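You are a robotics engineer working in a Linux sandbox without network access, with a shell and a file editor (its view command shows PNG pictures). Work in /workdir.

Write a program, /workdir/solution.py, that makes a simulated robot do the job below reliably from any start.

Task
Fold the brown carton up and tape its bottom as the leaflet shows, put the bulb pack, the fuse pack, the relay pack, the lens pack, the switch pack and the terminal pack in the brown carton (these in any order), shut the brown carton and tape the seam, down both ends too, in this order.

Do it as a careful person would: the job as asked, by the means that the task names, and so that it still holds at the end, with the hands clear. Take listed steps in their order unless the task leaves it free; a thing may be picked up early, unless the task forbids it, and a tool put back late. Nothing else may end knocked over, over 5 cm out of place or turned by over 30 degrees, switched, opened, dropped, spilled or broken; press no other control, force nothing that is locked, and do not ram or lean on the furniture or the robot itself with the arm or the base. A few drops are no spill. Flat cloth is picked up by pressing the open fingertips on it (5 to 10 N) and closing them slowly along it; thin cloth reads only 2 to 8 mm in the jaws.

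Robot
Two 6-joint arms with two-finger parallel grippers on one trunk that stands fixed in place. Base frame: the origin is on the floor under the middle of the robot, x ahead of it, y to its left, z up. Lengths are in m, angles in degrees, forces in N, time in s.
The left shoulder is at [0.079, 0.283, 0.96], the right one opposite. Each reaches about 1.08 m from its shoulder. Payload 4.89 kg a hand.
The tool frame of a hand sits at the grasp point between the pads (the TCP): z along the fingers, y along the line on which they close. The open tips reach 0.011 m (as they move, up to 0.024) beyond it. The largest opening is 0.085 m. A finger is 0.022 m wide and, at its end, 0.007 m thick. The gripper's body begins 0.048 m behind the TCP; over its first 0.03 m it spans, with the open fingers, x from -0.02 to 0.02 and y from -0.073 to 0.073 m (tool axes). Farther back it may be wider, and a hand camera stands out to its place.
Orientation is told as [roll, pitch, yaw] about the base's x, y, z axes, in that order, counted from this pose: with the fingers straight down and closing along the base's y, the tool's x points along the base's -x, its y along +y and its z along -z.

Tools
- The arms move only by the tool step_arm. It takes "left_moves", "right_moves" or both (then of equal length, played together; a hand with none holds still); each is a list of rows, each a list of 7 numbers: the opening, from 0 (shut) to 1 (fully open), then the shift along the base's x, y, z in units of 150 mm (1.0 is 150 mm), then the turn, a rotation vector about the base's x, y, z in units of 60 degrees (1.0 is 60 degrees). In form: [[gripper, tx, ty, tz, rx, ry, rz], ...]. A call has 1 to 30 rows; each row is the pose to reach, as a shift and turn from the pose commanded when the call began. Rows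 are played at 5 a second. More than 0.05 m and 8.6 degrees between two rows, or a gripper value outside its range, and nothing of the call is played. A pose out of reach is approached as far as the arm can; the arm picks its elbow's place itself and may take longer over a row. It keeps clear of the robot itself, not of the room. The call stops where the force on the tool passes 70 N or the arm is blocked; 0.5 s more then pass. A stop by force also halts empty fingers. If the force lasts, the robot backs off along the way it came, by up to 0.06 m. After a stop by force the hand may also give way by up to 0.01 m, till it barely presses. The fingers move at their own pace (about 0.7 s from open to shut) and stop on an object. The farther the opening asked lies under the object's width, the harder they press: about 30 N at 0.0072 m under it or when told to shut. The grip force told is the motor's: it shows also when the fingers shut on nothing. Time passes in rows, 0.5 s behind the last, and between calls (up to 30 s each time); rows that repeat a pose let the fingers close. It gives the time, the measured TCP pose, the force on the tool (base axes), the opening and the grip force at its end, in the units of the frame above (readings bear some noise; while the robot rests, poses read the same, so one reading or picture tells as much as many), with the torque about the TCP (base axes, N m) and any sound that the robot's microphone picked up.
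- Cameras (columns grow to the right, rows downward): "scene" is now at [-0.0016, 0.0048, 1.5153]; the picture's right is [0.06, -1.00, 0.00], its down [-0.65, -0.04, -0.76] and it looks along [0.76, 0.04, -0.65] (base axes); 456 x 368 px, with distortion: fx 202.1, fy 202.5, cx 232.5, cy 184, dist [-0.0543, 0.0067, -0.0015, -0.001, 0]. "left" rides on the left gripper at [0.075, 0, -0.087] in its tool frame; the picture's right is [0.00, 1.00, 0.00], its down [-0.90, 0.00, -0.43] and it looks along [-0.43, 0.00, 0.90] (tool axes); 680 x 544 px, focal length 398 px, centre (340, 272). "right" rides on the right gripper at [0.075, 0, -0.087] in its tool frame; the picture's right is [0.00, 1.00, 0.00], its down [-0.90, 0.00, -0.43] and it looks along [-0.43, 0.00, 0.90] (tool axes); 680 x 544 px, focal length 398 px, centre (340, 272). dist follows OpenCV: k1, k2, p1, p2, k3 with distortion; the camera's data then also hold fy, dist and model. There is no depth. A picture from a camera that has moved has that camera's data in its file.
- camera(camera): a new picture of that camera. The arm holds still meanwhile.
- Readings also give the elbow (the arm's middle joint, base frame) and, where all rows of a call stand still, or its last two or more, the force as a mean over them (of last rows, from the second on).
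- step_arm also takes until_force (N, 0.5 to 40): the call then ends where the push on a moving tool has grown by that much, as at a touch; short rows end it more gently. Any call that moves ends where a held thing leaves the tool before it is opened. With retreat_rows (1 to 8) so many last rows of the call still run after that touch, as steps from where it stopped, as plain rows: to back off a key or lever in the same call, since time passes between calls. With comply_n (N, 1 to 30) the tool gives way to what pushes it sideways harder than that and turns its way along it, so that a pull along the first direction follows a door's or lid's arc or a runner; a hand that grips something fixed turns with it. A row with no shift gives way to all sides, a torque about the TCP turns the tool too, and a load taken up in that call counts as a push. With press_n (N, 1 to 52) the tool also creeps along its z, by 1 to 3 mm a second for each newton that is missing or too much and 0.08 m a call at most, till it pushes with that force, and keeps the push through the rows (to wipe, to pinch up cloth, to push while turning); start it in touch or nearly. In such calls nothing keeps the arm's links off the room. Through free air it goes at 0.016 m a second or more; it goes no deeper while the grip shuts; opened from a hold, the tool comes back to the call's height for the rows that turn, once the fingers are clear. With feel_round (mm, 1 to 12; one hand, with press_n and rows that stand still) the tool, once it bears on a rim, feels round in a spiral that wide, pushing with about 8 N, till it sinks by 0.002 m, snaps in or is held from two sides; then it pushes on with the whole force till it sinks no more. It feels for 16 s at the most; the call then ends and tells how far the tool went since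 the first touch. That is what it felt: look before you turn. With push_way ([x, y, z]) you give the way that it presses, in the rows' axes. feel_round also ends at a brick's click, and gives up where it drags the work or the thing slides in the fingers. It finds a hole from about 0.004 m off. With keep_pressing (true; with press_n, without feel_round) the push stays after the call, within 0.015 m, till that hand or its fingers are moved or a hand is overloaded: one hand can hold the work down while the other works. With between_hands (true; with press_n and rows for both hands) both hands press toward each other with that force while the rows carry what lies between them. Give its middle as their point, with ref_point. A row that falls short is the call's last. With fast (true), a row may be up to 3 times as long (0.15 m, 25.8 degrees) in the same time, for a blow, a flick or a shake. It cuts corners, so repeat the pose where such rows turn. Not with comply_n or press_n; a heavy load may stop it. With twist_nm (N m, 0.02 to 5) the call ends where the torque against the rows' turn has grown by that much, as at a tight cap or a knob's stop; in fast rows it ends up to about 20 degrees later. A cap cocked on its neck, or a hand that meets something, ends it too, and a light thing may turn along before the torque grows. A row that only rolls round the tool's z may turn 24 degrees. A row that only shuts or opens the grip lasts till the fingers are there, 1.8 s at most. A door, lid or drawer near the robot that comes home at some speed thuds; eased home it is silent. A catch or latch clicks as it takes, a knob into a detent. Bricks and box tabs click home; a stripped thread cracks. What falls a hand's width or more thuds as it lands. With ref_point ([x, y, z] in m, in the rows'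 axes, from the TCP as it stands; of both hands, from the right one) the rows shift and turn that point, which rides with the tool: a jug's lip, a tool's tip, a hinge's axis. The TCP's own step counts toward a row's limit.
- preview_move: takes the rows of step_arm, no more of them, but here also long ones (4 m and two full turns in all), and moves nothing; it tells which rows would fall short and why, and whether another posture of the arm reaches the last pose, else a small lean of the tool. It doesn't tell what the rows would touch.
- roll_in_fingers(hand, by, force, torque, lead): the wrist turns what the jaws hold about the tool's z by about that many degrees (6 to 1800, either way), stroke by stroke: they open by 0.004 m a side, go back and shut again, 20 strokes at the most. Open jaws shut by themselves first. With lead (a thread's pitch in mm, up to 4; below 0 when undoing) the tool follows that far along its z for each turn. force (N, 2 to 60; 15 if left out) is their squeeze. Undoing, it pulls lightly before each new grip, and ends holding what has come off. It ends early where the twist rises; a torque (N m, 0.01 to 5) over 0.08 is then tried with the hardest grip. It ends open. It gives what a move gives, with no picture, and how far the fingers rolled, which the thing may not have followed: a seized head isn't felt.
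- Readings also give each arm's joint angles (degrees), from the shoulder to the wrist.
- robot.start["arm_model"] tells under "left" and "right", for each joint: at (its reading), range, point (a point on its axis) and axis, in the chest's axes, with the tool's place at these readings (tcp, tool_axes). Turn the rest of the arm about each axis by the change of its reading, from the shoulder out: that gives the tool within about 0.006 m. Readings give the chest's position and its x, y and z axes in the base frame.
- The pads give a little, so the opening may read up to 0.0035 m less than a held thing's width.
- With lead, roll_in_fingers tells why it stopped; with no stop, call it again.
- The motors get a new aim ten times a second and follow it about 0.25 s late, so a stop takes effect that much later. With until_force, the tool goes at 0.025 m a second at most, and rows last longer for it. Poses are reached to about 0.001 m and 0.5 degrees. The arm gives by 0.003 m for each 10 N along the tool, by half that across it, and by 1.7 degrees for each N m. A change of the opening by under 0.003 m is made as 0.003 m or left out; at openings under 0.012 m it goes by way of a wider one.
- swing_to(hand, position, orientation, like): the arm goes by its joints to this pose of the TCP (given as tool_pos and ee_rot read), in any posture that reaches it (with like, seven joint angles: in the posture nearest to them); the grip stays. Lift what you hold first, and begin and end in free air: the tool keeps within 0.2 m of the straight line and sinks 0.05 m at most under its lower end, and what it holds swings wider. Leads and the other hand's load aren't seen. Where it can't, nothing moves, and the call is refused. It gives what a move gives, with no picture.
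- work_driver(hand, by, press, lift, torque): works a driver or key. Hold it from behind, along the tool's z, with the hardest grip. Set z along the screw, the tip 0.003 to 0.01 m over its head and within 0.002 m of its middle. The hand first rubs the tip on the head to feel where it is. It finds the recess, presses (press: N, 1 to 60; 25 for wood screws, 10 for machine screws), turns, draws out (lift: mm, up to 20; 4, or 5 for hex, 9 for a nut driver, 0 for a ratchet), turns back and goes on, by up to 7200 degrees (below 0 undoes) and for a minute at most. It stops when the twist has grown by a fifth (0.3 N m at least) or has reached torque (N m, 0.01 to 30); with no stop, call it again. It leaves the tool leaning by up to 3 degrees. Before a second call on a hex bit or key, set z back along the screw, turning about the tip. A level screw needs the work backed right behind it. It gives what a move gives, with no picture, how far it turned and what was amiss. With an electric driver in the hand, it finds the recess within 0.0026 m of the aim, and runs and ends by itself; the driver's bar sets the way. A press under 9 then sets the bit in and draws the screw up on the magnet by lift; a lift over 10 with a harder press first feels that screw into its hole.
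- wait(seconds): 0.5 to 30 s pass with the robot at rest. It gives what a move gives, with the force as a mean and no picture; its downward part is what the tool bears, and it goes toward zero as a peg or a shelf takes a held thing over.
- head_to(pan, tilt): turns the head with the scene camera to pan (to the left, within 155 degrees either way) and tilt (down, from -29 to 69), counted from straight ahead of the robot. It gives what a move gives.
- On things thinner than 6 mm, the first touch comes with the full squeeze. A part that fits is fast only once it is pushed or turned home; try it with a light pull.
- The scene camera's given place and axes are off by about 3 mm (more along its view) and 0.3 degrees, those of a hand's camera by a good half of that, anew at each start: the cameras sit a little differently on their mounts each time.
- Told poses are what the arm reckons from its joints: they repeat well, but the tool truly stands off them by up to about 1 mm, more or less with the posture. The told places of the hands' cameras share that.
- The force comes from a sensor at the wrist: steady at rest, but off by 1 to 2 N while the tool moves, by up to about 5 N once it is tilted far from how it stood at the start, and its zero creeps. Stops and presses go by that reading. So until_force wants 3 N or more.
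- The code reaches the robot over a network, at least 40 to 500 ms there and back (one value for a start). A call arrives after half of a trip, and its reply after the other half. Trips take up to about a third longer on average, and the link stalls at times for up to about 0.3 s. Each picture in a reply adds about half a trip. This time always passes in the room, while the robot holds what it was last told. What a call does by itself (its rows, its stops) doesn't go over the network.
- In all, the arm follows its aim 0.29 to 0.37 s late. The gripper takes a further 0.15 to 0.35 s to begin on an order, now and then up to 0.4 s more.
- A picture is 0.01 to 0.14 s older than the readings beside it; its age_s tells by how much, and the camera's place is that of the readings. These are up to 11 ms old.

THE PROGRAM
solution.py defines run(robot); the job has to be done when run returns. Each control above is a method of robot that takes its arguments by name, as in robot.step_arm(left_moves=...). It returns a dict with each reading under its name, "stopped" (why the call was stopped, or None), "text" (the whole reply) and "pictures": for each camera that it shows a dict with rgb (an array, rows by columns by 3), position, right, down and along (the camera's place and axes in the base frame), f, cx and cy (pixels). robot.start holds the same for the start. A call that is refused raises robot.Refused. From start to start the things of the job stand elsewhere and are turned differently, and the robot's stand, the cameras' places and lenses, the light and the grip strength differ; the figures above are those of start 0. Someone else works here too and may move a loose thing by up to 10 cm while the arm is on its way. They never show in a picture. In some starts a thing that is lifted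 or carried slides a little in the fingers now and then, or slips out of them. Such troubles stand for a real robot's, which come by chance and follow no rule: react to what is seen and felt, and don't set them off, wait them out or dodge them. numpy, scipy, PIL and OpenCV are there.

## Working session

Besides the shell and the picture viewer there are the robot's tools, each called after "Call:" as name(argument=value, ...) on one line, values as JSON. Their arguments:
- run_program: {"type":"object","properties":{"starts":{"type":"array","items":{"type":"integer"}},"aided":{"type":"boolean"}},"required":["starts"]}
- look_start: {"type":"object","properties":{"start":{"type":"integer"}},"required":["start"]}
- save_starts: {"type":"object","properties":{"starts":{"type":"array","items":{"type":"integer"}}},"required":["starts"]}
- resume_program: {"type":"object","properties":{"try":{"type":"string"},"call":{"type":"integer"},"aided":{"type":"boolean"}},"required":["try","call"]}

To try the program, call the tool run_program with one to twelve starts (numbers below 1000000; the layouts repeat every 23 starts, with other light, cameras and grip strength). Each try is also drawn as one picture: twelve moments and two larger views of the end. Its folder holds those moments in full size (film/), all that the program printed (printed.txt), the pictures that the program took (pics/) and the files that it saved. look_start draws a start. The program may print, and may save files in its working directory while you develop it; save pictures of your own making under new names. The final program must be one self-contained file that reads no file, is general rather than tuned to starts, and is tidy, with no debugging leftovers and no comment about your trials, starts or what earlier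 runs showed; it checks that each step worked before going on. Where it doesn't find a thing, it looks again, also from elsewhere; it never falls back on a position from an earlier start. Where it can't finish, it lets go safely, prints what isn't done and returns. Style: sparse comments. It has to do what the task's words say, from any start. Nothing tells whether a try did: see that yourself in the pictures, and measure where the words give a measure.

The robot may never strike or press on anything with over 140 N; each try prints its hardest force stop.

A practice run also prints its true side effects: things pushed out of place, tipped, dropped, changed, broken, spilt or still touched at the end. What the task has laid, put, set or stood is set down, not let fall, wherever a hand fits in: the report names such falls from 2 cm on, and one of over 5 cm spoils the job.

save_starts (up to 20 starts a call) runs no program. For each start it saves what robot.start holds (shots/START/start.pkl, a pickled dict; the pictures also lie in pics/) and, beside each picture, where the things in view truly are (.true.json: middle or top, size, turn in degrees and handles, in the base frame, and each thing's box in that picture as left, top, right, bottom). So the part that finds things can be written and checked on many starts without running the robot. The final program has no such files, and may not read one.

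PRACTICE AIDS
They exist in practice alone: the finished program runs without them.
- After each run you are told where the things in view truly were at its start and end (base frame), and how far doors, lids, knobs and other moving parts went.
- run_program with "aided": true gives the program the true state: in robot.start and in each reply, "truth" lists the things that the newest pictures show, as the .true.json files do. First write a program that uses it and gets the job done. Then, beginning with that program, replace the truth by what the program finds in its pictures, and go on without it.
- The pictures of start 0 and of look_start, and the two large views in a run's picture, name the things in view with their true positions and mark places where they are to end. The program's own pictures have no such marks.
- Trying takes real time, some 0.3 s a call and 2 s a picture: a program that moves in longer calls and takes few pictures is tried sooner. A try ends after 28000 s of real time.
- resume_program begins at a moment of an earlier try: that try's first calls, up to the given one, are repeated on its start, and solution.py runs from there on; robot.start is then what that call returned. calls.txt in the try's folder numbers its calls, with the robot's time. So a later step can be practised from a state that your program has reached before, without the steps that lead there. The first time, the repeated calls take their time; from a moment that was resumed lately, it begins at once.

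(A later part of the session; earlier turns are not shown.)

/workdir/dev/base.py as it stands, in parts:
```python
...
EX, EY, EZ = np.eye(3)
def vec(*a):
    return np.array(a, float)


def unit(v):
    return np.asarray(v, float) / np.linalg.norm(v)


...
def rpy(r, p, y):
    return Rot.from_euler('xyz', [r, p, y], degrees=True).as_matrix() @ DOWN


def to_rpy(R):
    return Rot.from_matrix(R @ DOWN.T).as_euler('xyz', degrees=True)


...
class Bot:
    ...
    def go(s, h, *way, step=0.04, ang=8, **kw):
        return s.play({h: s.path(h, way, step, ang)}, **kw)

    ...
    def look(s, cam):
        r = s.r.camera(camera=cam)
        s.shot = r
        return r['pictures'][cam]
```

```bash
cd /workdir/runs/003_start0; ls . pics film; cat calls.txt; head -c 5000 printed.txt
```

```text
.:
calls.txt
film
film.png
pics
printed.txt
solution.py

film:
00_0s.png
01_0s.png
02_5s.png
03_5s.png
04_5s.png
05_5s.png
06_11s.png
07_11s.png
08_11s.png
09_11s.png
10_12s.png
11_12s.png

pics:
000_left.json
000_left.png
000_right.json
000_right.png
000_scene.json
000_scene.png
003_right.json
003_right.png
005_right.json
005_right.png
008_right.json
008_right.png
011_right.json
011_right.png
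1 1.6 s step_arm
2 3.3 s step_arm
3 3.5 s camera
4 4.9 s step_arm
5 5.0 s camera
6 7.7 s step_arm
7 7.8 s camera
8 10.7 s step_arm
9 10.8 s camera
10 12.1 s head_to
clock: 1.6
left_tool_pos: [0.7064, 0.3744, 1.0026]
left_ee_rot: [0.0, 0.0, 0.0]
left_force: [0.0, 0.1, -0.1]
left_moment: [-0.01, -0.02, 0.01]
left_gripper_width: 0.0851
left_gripper_force: 0.0
left_joint angles: [-7.9, 21.8, 0.0, 84.5, 106.3, 90.0, -7.9]
left_elbow: [0.2169, 0.435, 1.355]
right_tool_pos: [0.6993, -0.1496, 1.0489]
right_ee_rot: [-0.1, 0.1, 0.0]
right_force: [0.1, 0.1, 0.0]
right_moment: [-0.01, 0.05, 0.01]
right_gripper_width: 0.0851
right_gripper_force: 0.1
right_joint angles: [11.8, 26.9, 0.0, 70.0, 96.8, 90.0, 11.8]
right_elbow: [0.2469, -0.3741, 1.3391]
right joints allow a turn about the tool's z of: [160.0, -180.0]
chest position: [0.0001, -0.0, 0.9602]
chest axes: [[1.0, 0.0001, 0.0], [-0.0001, 1.0, 0.0], [0.0, 0.0, 1.0]]
head pan, tilt: [3.3, 40.7]
dict_keys(['stopped', 'text', 'clock', 'left_tool_pos', 'left_ee_rot', 'left_force', 'left_moment', 'left_gripper_width', 'left_gripper_force', 'left_joint angles', 'left_elbow', 'right_tool_pos', 'right_ee_rot', 'right_force', 'right_moment', 'right_gripper_width', 'right_gripper_force', 'right_joint angles', 'right_elbow', "right joints allow a turn about the tool's z of", 'chest position', 'chest axes', 'head pan, tilt', 'truth', 'pictures']) dict_keys([])
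clock: 3.3
left_tool_pos: [0.7064, 0.3742, 1.0026]
left_ee_rot: [0.0, 0.0, 0.0]
left_force: [0.2, -0.1, -0.4]
left_moment: [0.01, 0.01, -0.01]
left_gripper_width: 0.0851
left_gripper_force: 0.1
left_joint angles: [-7.9, 21.8, 0.0, 84.5, 106.3, 90.0, -7.9]
left_elbow: [0.2169, 0.435, 1.355]
right_tool_pos: [0.849, -0.1204, 0.9801]
right_ee_rot: [0.2, -34.7, 0.0]
right_force: [-2.1, 0.6, -2.6]
right_moment: [-0.1, -0.47, -0.04]
right_gripper_width: 0.0851
right_gripper_force: 0.0
right_joint angles: [13.9, 38.8, 0.0, 76.5, 149.2, 97.7, 11.5]
right_elbow: [0.317, -0.349, 1.291]
right joints allow a turn about the tool's z of: [160.0, -180.0]
chest position: [0.0, -0.0, 0.9602]
chest axes: [[1.0, 0.0, 0.0], [0.0, 1.0, 0.0], [0.0, 0.0, 1.0]]
head pan, tilt: [3.3, 40.7]
taken
[{'name': 'brown carton', 'centre': [0.843, -0.094, 0.722], 'size': [0.21, 0.096, 0.004], 'yaw': -97.0, 'tilt': 0, 'foot_top_z': [0.72, 0.723]}, {'name': 'bulb pack', 'centre': [0.807, 0.234, 0.742], 'size': [0.052, 0.042, 0.036], 'yaw': -99.0, 'tilt': 0, 'foot_top_z': [0.724, 0.76]}, {'name': 'brown carton inside', 'top': [0.802, -0.089, 0.798], 'size': [0.198, 0.138], 'yaw': -97.0}, {'name': 'fuse pack', 'centre': [0.79, 0.15, 0.742], 'size': [0.052, 0.042, 0.036], 'yaw': -104.0, 'tilt': 0, 'foot_top_z': [0.724, 0.76]}, {'name': 'relay pack', 'centre': [0.885, 0.219, 0.742], 'size': [0.052, 0.042, 0.036], 'yaw': -100.0, 'tilt': 0, 'foot_top_z': [0.724, 0.76]}, {'name': 'lens pack', 'centre': [0.869, 0.135, 0.742], 'size': [0.052, 0.042, 0.036], 'yaw': -97.0, 'tilt': 0, 'foot_top_z': [0.724, 0.76]}, {'name': 'switch pack', 'centre': [0.964, 0.204, 0.742], 'size': [0.052, 0.042, 0.036], 'yaw': -103.0, 'tilt': 0, 'foot_top_z': [0.724, 0.76]}, {'name': 'terminal pack', 'centre': [0.947, 0.12, 0.742], 'size':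 [0.052, 0.042, 0.036], 'yaw': -101.0, 'tilt': 0, 'foot_top_z': [0.724, 0.76]}, {'name': 'brown carton left wall', 'centre': [0.847, -0.064, 0.728], 'moves': 'turns', 'axis': [-0.99, 0.12, 0.0], 'pivot': [0.838, -0.138, 0.729], 'now': 2.0, 'shut_open': [90.0, 0.0]}, {'name': 'brown carton left top flap', 'centre': [0.929, -0.073, 0.728], 'handles': [[0.958, -0.077, 0.728]], 'moves': 'turns', 'axis': [0.12, 0.99, -0.03], 'pivot': [0.891, -0.069, 0.728], 'now': 0.0, 'shut_open': [90.0, 0.0]}, {'name': 'brown carton front top flap', 'centre': [0.929, -0.104, 0.722], 'handles': [[0.959, -0.107, 0.722]], 'moves': 'turns', 'axis': [-0.12, -0.99, 0.0], 'pivot': [0.891, -0.099, 0.722], 'now': 0.0, 'shut_open': [90.0, 0.0]}, {'name': 'brown carton left bottom flap', 'centre': [0.765, -0.054, 0.728], 'handles': [[0.733, -0.074, 0.729]], 'moves': 'turns', 'axis': [-0.12, -0.99, 0.03], 'pivot': [0.803, -0.058, 0.728], 'now': 0.0, 'shut_open': [90.0, 0.0]}, {'name': 'brown carton front bottom flap', 'centre': [0.758, -0.083, 0.722], 'handles': [[0.732, -0.046, 0.722]], 'moves': 'turns', 'axis': [0.12, 0.99, 0.0], 'pivot': [0.796, -0.088, 0.722], 'now': 0.0, 'shut_open': [90.0, 0.0]}, {'name': 'brown carton back wall', 'centre': [0.826, -0.242, 0.731], 'moves': 'turns', 'axis': [-0.99, 0.12, 0.0], 'pivot': [0.813, -0.347, 0.729], 'now': 178.0, 'shut_open': [90.0, 0.0]}, {'name': 'brown carton back top flap', 'centre': [0.911, -0.253, 0.731], 'handles': [[0.941, -0.256, 0.731]], 'moves': 'turns', 'axis': [0.12, 0.99, 0.0], 'pivot': [0.873, -0.248, 0.731], 'now': 0.0, 'shut_open': [90.0, 0.0]}, {'name': 'brown carton back bottom flap', 'centre': [0.74, -0.232, 0.731], 'handles': [[0.706, -0.263, 0.731]], 'moves': 'turns', 'axis': [-0.12, -0.99, 0.0], 'pivot': [0.778, -0.237, 0.731], 'now':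 0.0, 'shut_open': [90.0, 0.0]}]
[{'name': 'brown carton', 'centre': [0.843, -0.094, 0.722], 'size': [0.21, 0.096, 0.004], 'yaw': -97.0, 'tilt': 0
```

View /workdir/runs/003_start0/pics/003_right.png

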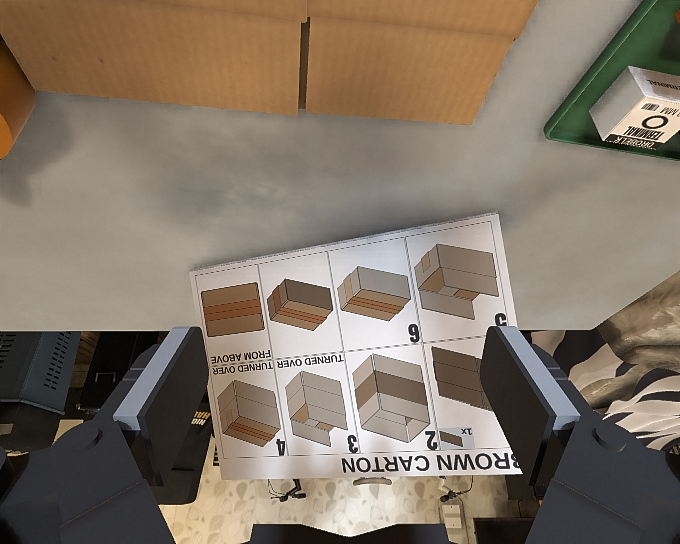

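View /workdir/runs/003_start0/pics/005_right.png

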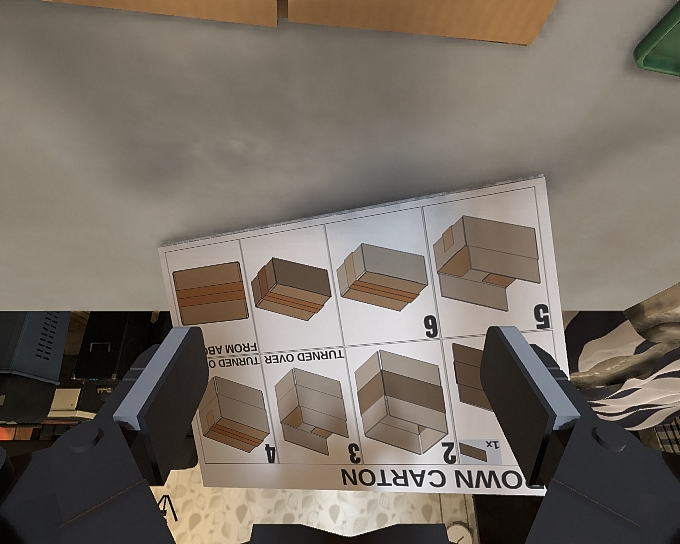

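View /workdir/runs/003_start0/pics/008_right.png

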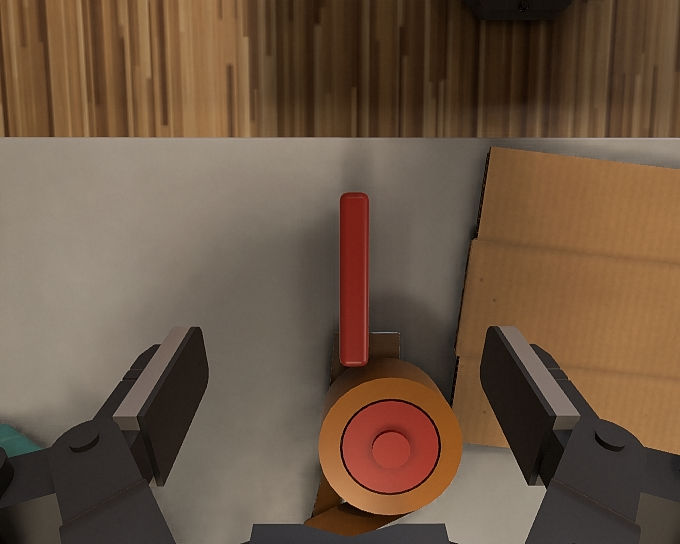

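View /workdir/runs/003_start0/film.png

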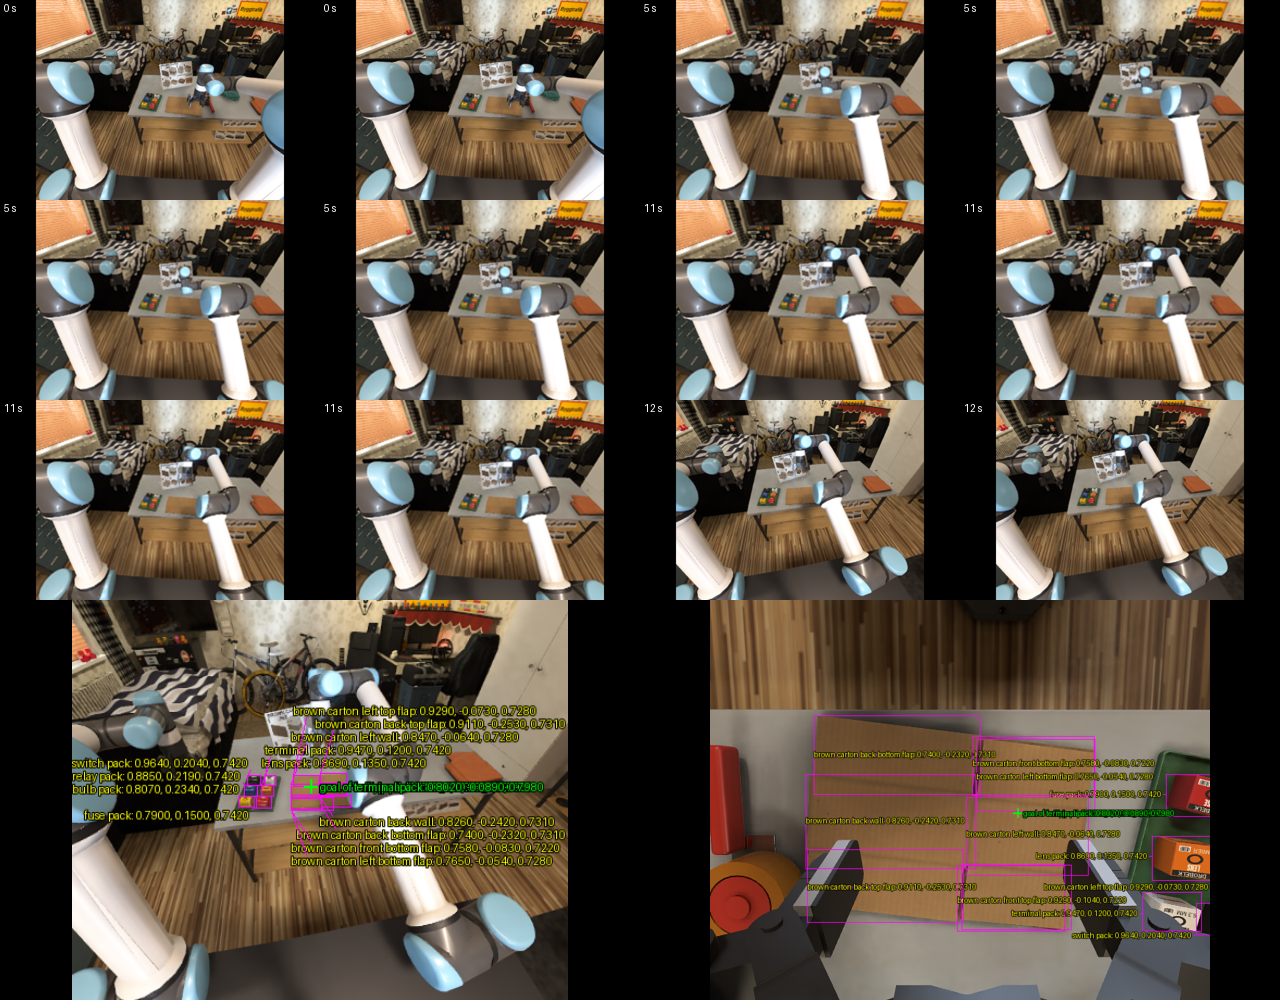

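```bash
cd /workdir && python3 -c "
from PIL import Image
im=Image.open('runs/003_start0/pics/005_right.png').rotate(180).crop((100,40,530,380)).resize((1505,1190),Image.LANCZOS).save('pics/leaf.png')
"
cd dev; cat > e2.py <<'E'

def cam_pose(target, cam_at, up=EZ):
    """tool pose such that the hand camera at cam_at looks at target"""
    al = unit(np.array(target) - np.array(cam_at))
    right = unit(np.cross(al, up))
    down = np.cross(al, right)
    C = np.column_stack([right, down, al])
    Ct = np.column_stack([vec(0,1,0), vec(-0.9026,0,-0.4304), vec(-0.4304,0,0.9026)])
    R = C @ Ct.T
    return np.array(cam_at) - R @ vec(0.075,0,-0.087), R

def run(robot):
    b = Bot(robot)
    G = vec(0.86, -0.43, 0.76)
    def t(p,R):
        r = b.go('right', (p,R))
        print(np.round(p,3), to_rpy(R).round(), r['right_tool_pos'], r['right_ee_rot'], r['stopped'])
        b.look('right')
        print([t for t in b.shot['truth'] if 'carton' not in t['name'] and 'pack' not in t['name']])
    t(vec(0.88, -0.45, 0.95), rpy(0,0,0))
    t(vec(0.92, -0.44, 0.87), rpy(0,0,0))
    t(vec(0.85, -0.44, 0.87), rpy(0,0,0))
    t(vec(0.88, -0.52, 0.86), rpy(30,0,0))
    t(vec(0.88, -0.58, 0.82), rpy(50,0,0))
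    t(vec(0.88, -0.44, 0.92), rpy(0,0,0))
    t(vec(0.88, -0.35, 0.86), rpy(-30,0,0))
    t(vec(0.88, -0.30, 0.83), rpy(-50,0,0))
    t(vec(0.88, -0.30, 0.83), rpy(0,-30,-90))
    t(vec(0.88, -0.40, 0.95), rpy(0,0,0))
    t(vec(0.88, -0.56, 0.86), rpy(0,0,90))
    t(vec(0.88, -0.58, 0.82), rpy(0,-30,90))
    t(vec(0.88, -0.40, 0.95), rpy(0,0,0))
    b.go('right', (None,None,1))
    t(vec(1.0, -0.12, 0.93), rpy(0,-55,0))
E
cat base.py e2.py > ../solution.py
```

```text
(no output)
```

View /workdir/pics/leaf.png

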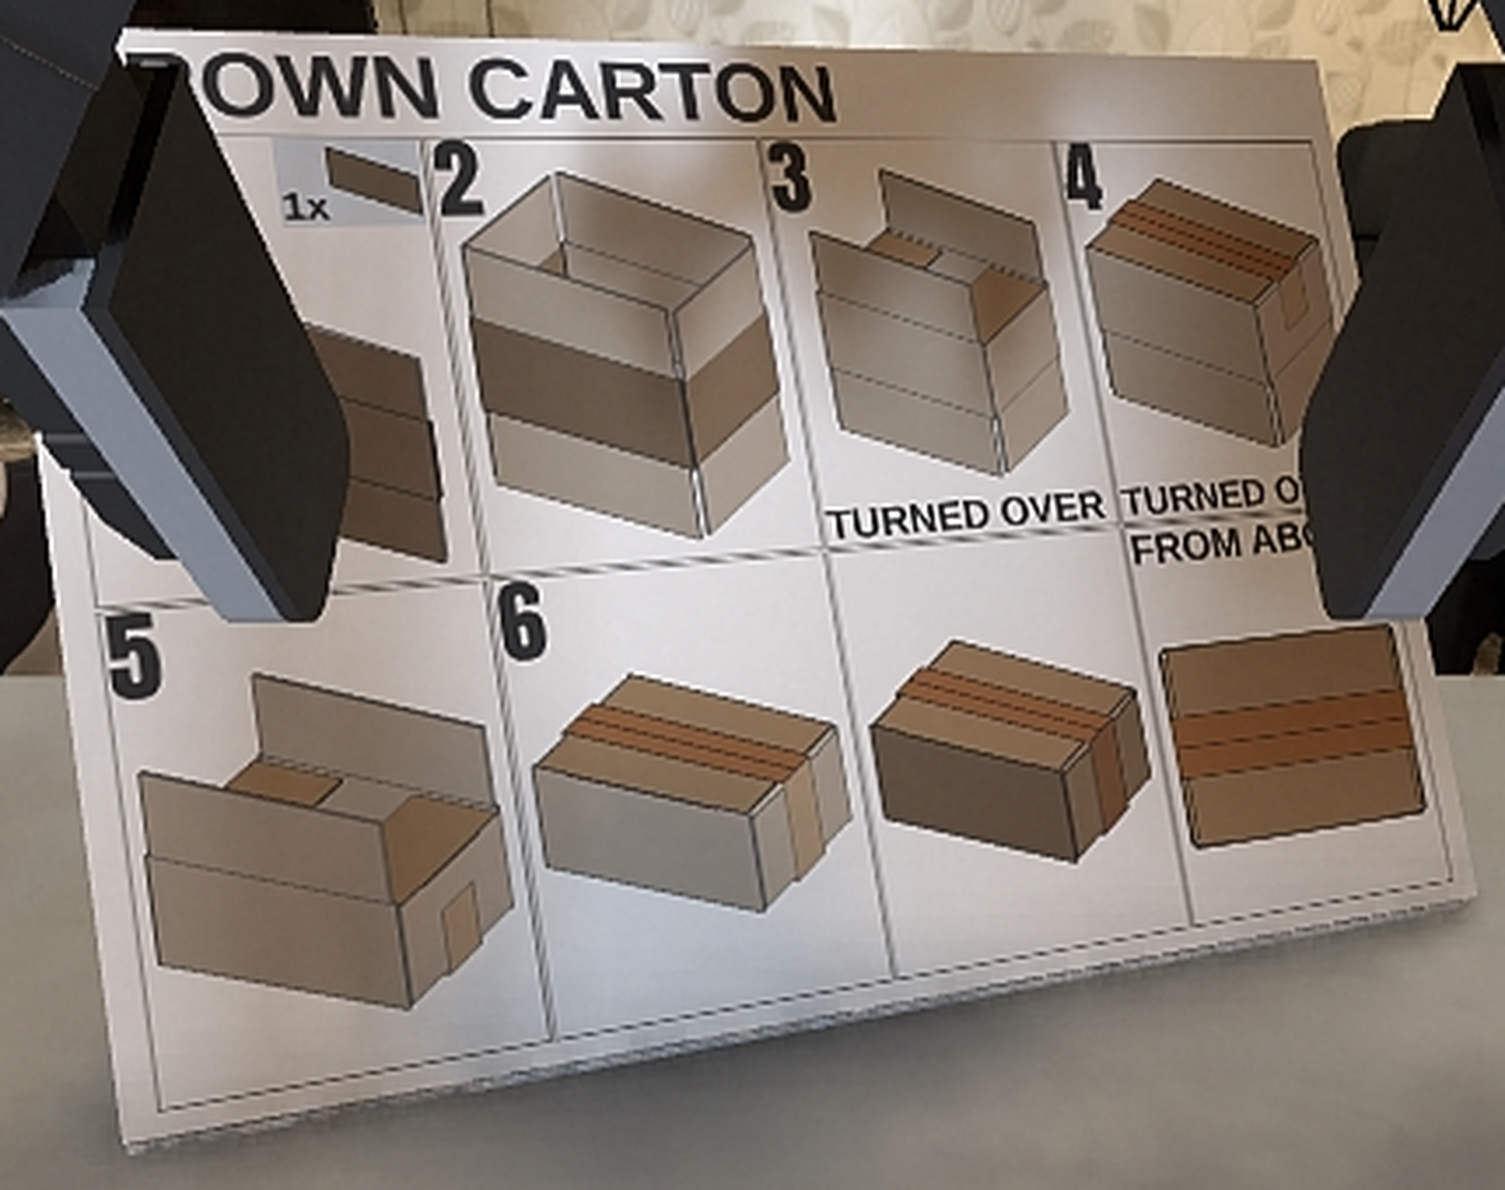

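Call:
run_program(starts=[0], aided=true)

```text
start 0: the program ran to its end; ended at 35 s after 29 calls; force stops 0; side effects: none; picture: runs/004_start0/film.png
truly, at the start (base frame, m): brown carton middle [0.843, -0.094, 0.722], turned -97.0 degrees; bulb pack middle [0.807, 0.234, 0.742], turned -99.0 degrees; brown carton inside top [0.802, -0.089, 0.798], turned -97.0 degrees; fuse pack middle [0.79, 0.15, 0.742], turned -104.0 degrees; relay pack middle [0.885, 0.219, 0.742], turned -100.0 degrees; lens pack middle [0.869, 0.135, 0.742], turned -97.0 degrees; switch pack middle [0.964, 0.204, 0.742], turned -103.0 degrees; terminal pack middle [0.947, 0.12, 0.742], turned -101.0 degrees; brown carton back bottom flap middle [0.74, -0.232, 0.731], turned to 0.0 degrees (shut 90.0, open 0.0); brown carton right bottom flap middle [0.74, -0.263, 0.724], turned to -0.0 degrees (shut 90.0, open 0.0); brown carton front bottom flap middle [0.758, -0.083, 0.722], turned to 0.0 degrees (shut 90.0, open 0.0); brown carton left bottom flap middle [0.765, -0.054, 0.728], turned to 0.0 degrees (shut 90.0, open 0.0); brown carton back wall middle [0.826, -0.242, 0.731], turned to 178.0 degrees (shut 90.0, open 0.0); green packing tray middle [0.877, 0.177, 0.726], turned -101.0 degrees; brown carton left wall middle [0.847, -0.064, 0.728], turned to 2.0 degrees (shut 90.0, open 0.0); brown carton back top flap middle [0.911, -0.253, 0.731], turned to 0.0 degrees (shut 90.0, open 0.0)
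truly, at the end (base frame, m): brown carton middle [0.843, -0.094, 0.722], turned -97.0 degrees; bulb pack middle [0.807, 0.234, 0.742], turned -99.0 degrees; brown carton inside top [0.802, -0.089, 0.798], turned -97.0 degrees; fuse pack middle [0.79, 0.15, 0.742], turned -104.0 degrees; relay pack middle [0.885, 0.219, 0.742], turned -100.0 degrees; lens pack middle [0.869, 0.135, 0.742], turned -97.0 degrees; switch pack middle [0.964, 0.204, 0.742], turned -103.0 degrees; terminal pack middle [0.947, 0.12, 0.742], turned -101.0 degrees; brown carton left top flap middle [0.929, -0.073, 0.728], turned to 0.0 degrees (shut 90.0, open 0.0); brown carton front top flap middle [0.929, -0.104, 0.722], turned to 0.0 degrees (shut 90.0, open 0.0); brown carton back top flap middle [0.911, -0.253, 0.731], turned to 0.0 degrees (shut 90.0, open 0.0); brown carton left wall middle [0.847, -0.064, 0.728], turned to 2.0 degrees (shut 90.0, open 0.0); carton leaflet middle [1.259, -0.107, 0.853], turned -72.0 degrees; brown carton back wall middle [0.826, -0.242, 0.731], turned to 178.0 degrees (shut 90.0, open 0.0); brown carton left bottom flap middle [0.765, -0.054, 0.728], turned to 0.0 degrees (shut 90.0, open 0.0); brown carton front bottom flap middle [0.758, -0.083, 0.722], turned to 0.0 degrees (shut 90.0, open 0.0)
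truly, parts that move: brown carton back bottom flap turns from 90 (shut) to 0 (open) degrees: 0 at the start, 0 to 0 on the way, 0 at the end; brown carton right bottom flap turns from 90 (shut) to 0 (open) degrees: -0 at the start, -0 to -0 on the way, -0 at the end; brown carton front bottom flap turns from 90 (shut) to 0 (open) degrees: 0 at the start, 0 to 0 on the way, 0 at the end; brown carton left bottom flap turns from 90 (shut) to 0 (open) degrees: 0 at the start, 0 to 0 on the way, 0 at the end; brown carton back wall turns from 90 (shut) to 0 (open) degrees: 178 at the start, 178 to 178 on the way, 178 at the end; brown carton left wall turns from 90 (shut) to 0 (open) degrees: 2 at the start, 2 to 2 on the way, 2 at the end; brown carton back top flap turns from 90 (shut) to 0 (open) degrees: 0 at the start, 0 to 0 on the way, 0 at the end; brown carton front top flap turns from 90 (shut) to 0 (open) degrees: 0 at the start, 0 to 0 on the way, 0 at the end
3   0.83] [-50.   0.   0.] [0.88, -0.2999, 0.8298] [-50.1, -0.2, 0.0] None
[{'name': 'red tape gun', 'centre': [0.883, -0.422, 0.749], 'size': [0.307, 0.125, 0.058], 'yaw': 0.0, 'tilt': 0, 'foot_top_z': [0.72, 0.778], 'handles': [[0.789, -0.44, 0.749]]}]
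[ 0.88 -0.3   0.83] [  0. -30. -90.] [0.8803, -0.3003, 0.8301] [0.0, -30.1, -89.9] None
[{'name': 'red tape gun', 'centre': [0.883, -0.422, 0.749], 'size': [0.307, 0.125, 0.058], 'yaw': 0.0, 'tilt': 0, 'foot_top_z': [0.72, 0.778], 'handles': [[0.789, -0.44, 0.749]]}]
[ 0.88 -0.4   0.95] [0. 0. 0.] [0.8795, -0.4, 0.9493] [0.0, -0.3, 0.1] None
[{'name': 'red tape gun', 'centre': [0.883, -0.422, 0.749], 'size': [0.307, 0.125, 0.058], 'yaw': 0.0, 'tilt': 0, 'foot_top_z': [0.72, 0.778], 'handles': [[0.789, -0.44, 0.749]]}]
[ 0.88 -0.56  0.86] [ 0.  0. 90.] [0.8798, -0.5602, 0.859] [0.1, 0.2, 89.9] None
[{'name': 'red tape gun', 'centre': [0.883, -0.422, 0.749], 'size': [0.307, 0.125, 0.058], 'yaw': 0.0, 'tilt': 0, 'foot_top_z': [0.72, 0.778], 'handles': [[0.789, -0.44, 0.749]]}, {'name': 'teal bike shorts', 'centre': [1.051, -0.711, 0.753], 'corners': [[1.174, -0.771, 0.73], [1.09, -0.588, 0.722], [0.925, -0.741, 0.723], [1.054, -0.847, 0.727]], 'top_z': 0.841, 'own_corners': [[1.003, -0.701, 0.721], [1.009, -0.819, 0.721], [1.118, -0.833, 0.724], [1.144, -0.683, 0.723]], 'lies_open': 0.19, 'neck': [1.072, -0.788, 0.721]}]
[ 0.88 -0.58  0.82] [ -0. -30.  90.] [0.8802, -0.5804, 0.8201] [0.0, -29.9, 90.2] None
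[{'name': 'red tape gun', 'centre': [0.883, -0.422, 0.749], 'size': [0.307, 0.125, 0.058], 'yaw': 0.0, 'tilt': 0, 'foot_top_z': [0.72, 0.778], 'handles': [[0.789, -0.44, 0.749]]}, {'name': 'teal bike shorts', 'centre': [1.051, -0.711, 0.753], 'corners': [[1.174, -0.771, 0.73], [1.09, -0.588, 0.722], [0.925, -0.741, 0.723], [1.054, -0.847, 0.727]], 'top_z': 0.841, 'own_corners': [[1.003, -0.701, 0.721], [1.009, -0.819, 0.721], [1.118, -0.833, 0.724], [1.144, -0.683, 0.723]], 'lies_open': 0.19, 'neck': [1.072, -0.788, 0.721]}, {'name': 'lorry leaflet', 'centre': [0.899, -0.88, 0.548], 'size': [0.42, 0.193, 0.265], 'yaw': -90.0, 'tilt': 0, 'foot_top_z': [0.415, 0.68]}]
[ 0.88 -0.4   0.95] [0. 0. 0.] [0.8798, -0.3998, 0.9495] [-0.1, -0.1, 0.2] None
[{'name': 'red tape gun', 'centre': [0.883, -0.422, 0.749], 'size': [0.307, 0.125, 0.058], 'yaw': 0.0, 'tilt': 0, 'foot_top_z': [0.72, 0.778], 'handles': [[0.789, -0.44, 0.749]]}]
[ 1.   -0.12  0.93] [  0. -55.   0.] [0.9995, -0.1193, 0.93] [0.0, -55.0, 0.1] None
[]
```

```bash
cd /workdir && cat > dev/mont.py <<'E'
import sys,glob
from PIL import Image, ImageDraw
# mont.py out cols scale files...
out,cols,sc=sys.argv[1],int(sys.argv[2]),float(sys.argv[3])
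fs=sys.argv[4:]
ims=[Image.open(f).convert('RGB') for f in fs]
w=int(680*sc);h=int(544*sc)
rows=(len(ims)+cols-1)//cols
M=Image.new('RGB',(w*cols,h*rows))
for i,(im,f) in enumerate(zip(ims,fs)):
    k=min(w/im.width,h/im.height)
    im=im.resize((int(im.width*k),int(im.height*k)),Image.LANCZOS)
    ImageDraw.Draw(im).text((3,3),'/'.join(f.split('/')[-3:]).replace('/pics',''),fill=(255,255,0))
    M.paste(im,((i%cols)*w,(i//cols)*h))
M.save(out)
E
ls runs/004_start0/pics/*right.png | tail -n +2; python3 dev/mont.py pics/m.png 3 0.95 $(ls runs/004_start0/pics/*right.png | tail -n +2 | head -6);  python3 dev/mont.py pics/m2.png 3 0.95 $(ls runs/004_start0/pics/*right.png | tail -n +8 | head -6)
```

```text
runs/004_start0/pics/002_right.png
runs/004_start0/pics/004_right.png
runs/004_start0/pics/007_right.png
runs/004_start0/pics/009_right.png
runs/004_start0/pics/011_right.png
runs/004_start0/pics/014_right.png
runs/004_start0/pics/016_right.png
runs/004_start0/pics/018_right.png
runs/004_start0/pics/021_right.png
runs/004_start0/pics/023_right.png
runs/004_start0/pics/026_right.png
runs/004_start0/pics/028_right.png
runs/004_start0/pics/031_right.png
runs/004_start0/pics/034_right.png
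```

View /workdir/pics/m.png

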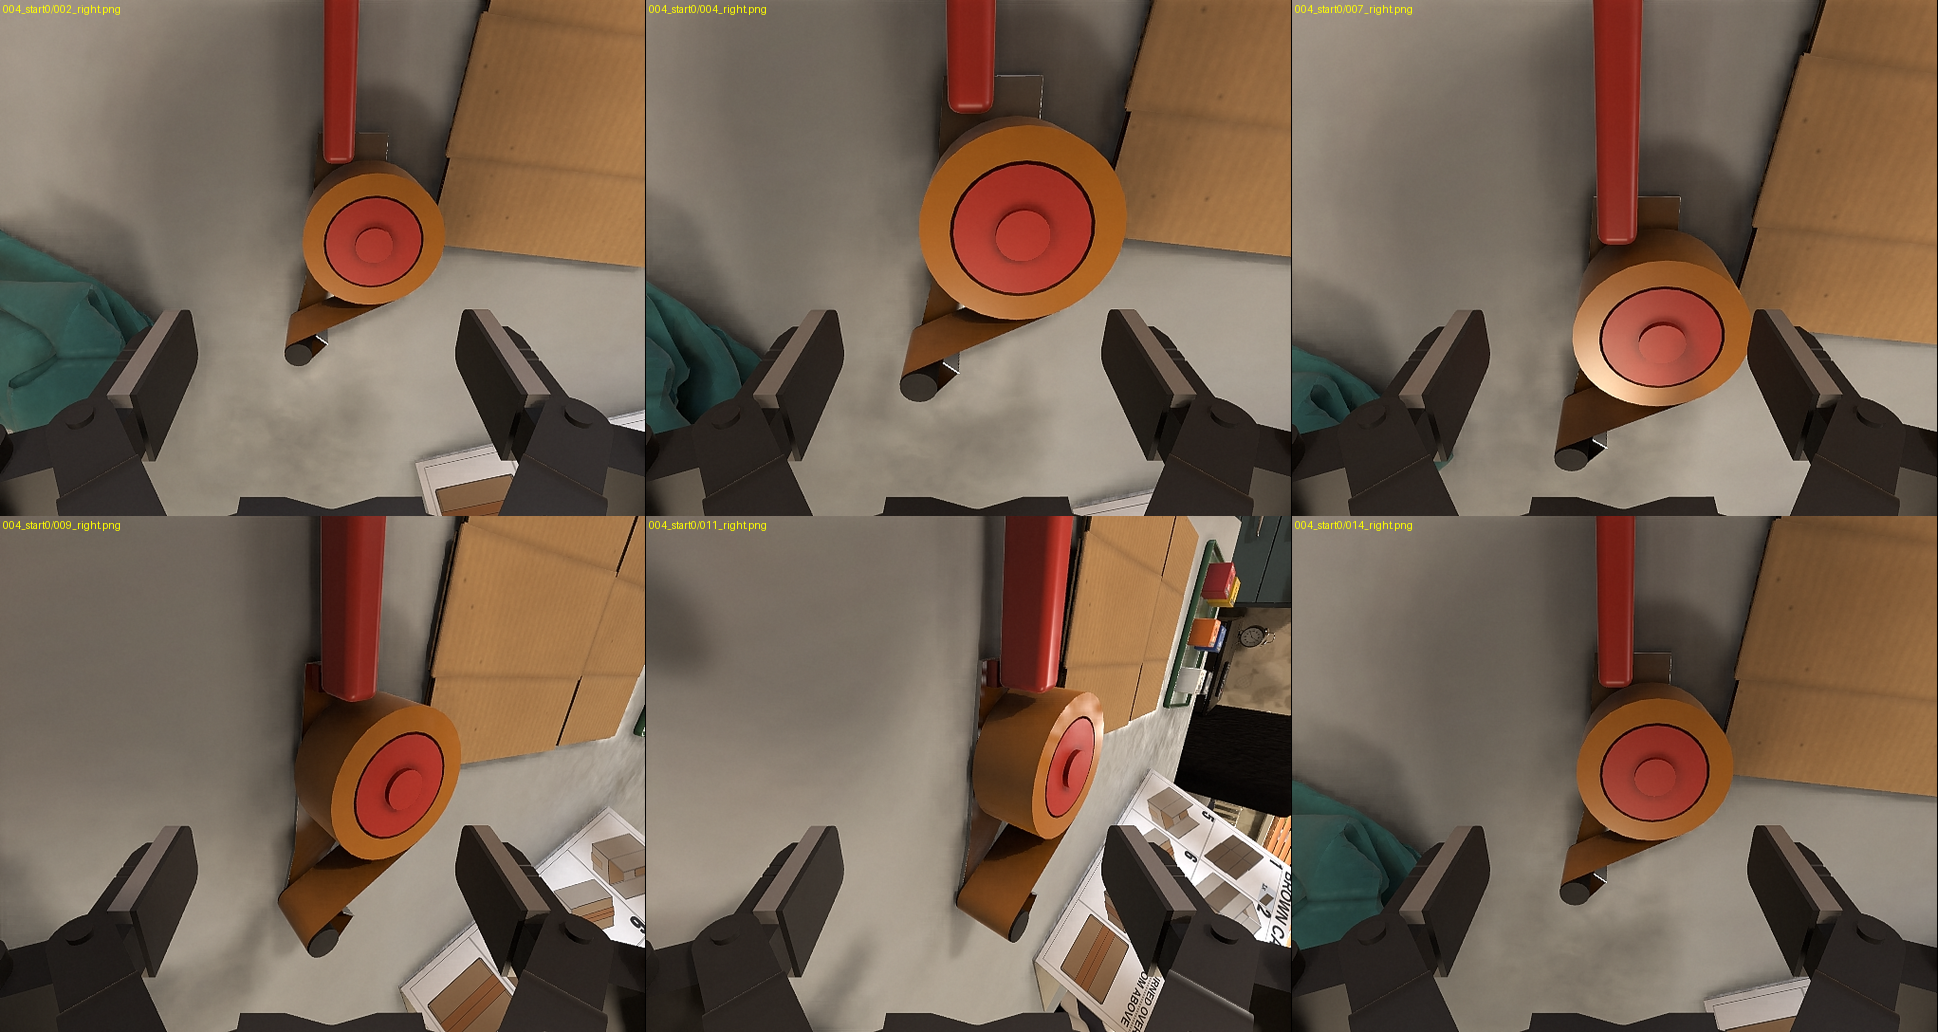

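View /workdir/pics/m2.png

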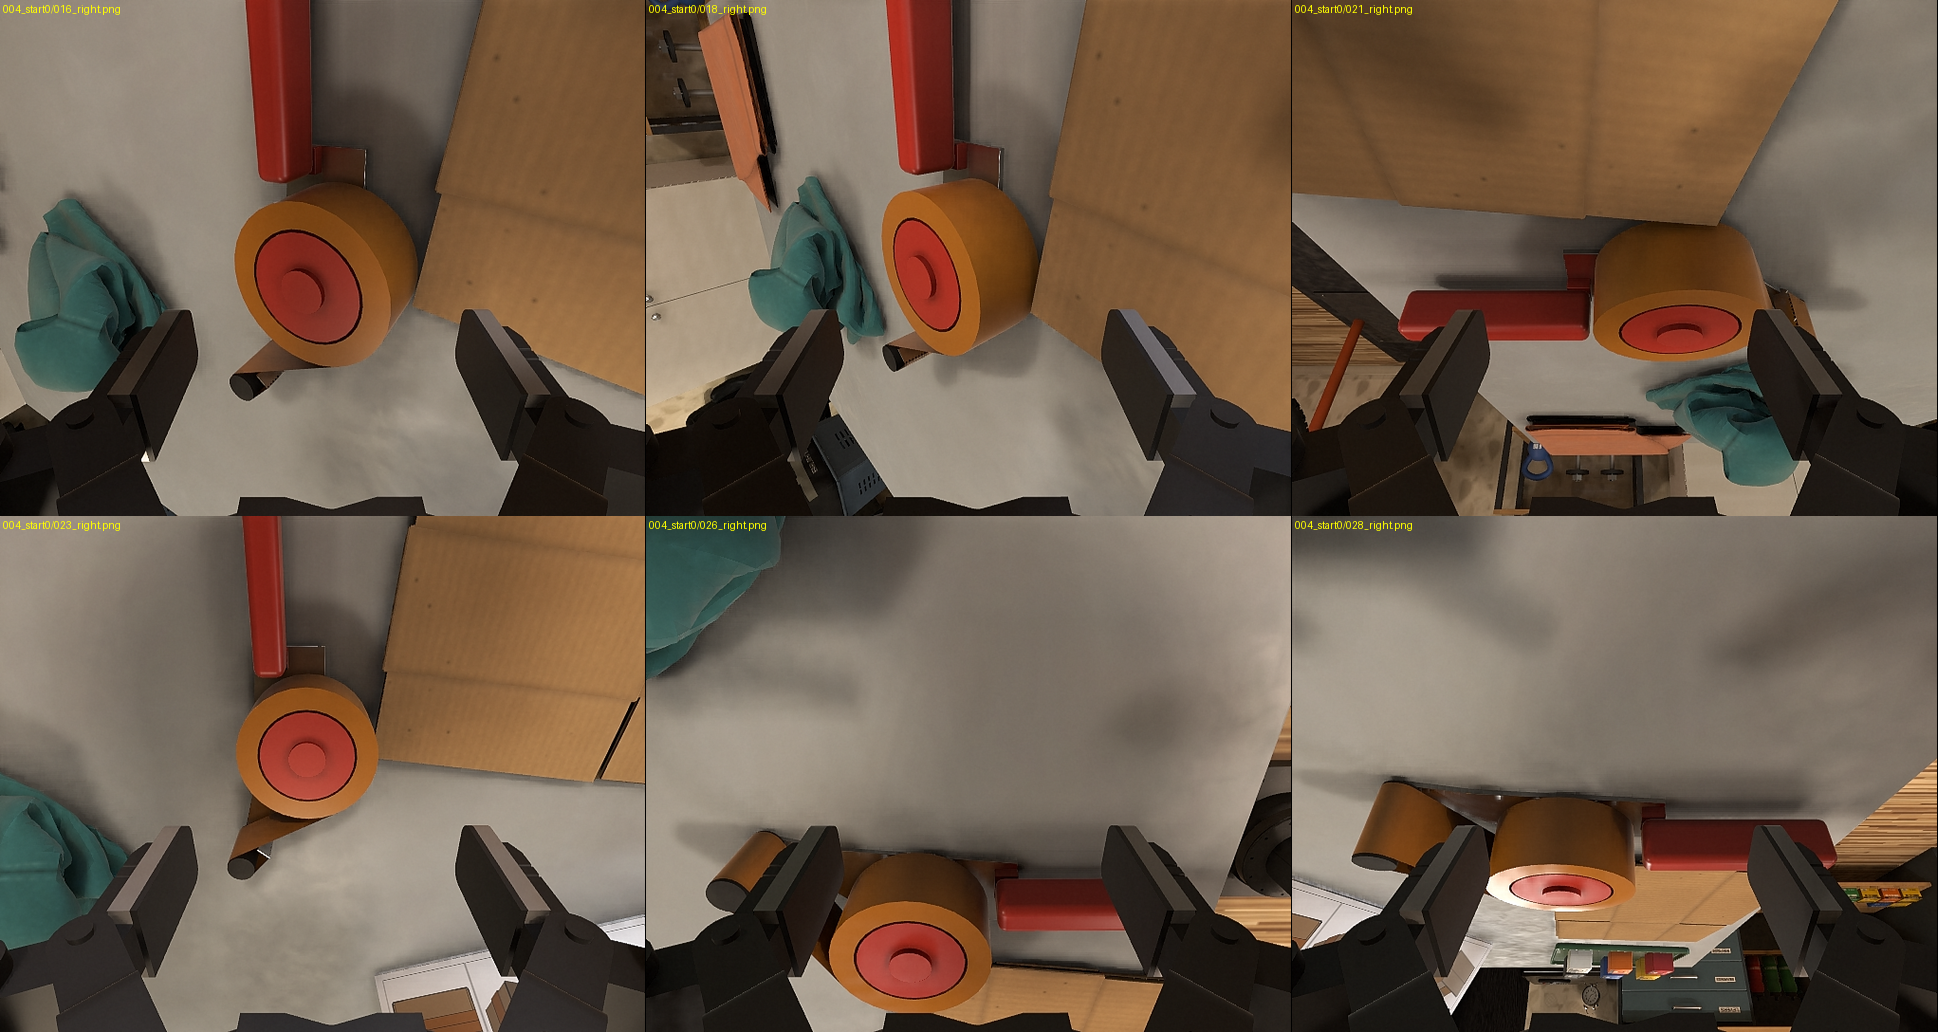

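```bash
cd /workdir && python3 -c "
from PIL import Image
P='runs/004_start0/pics/'
cr=[('004_right',(240,290,400,450)),('007_right',(250,370,410,530)),('016_right',(210,310,370,470)),('018_right',(210,290,370,450)),('009_right',(260,330,420,490)),('021_right',(440,250,600,410))]
M=Image.new('RGB',(1920,1280))
for i,(n,b) in enumerate(cr):
    M.paste(Image.open(P+n+'.png').crop(b).resize((640,640),Image.LANCZOS),((i%3)*640,(i//3)*640))
M.save('pics/m.png')
"; cat runs/004_start0/pics/004_right.json
```

```text
{"position": [0.8453, -0.44, 0.9566], "right": [-0.0006, 1.0, 0.0009], "down": [0.9028, 0.0002, 0.4301], "along": [0.4301, 0.001, -0.9028], "f": 398.4, "cx": 340.0, "cy": 272.0, "age_s": 0.018}
```

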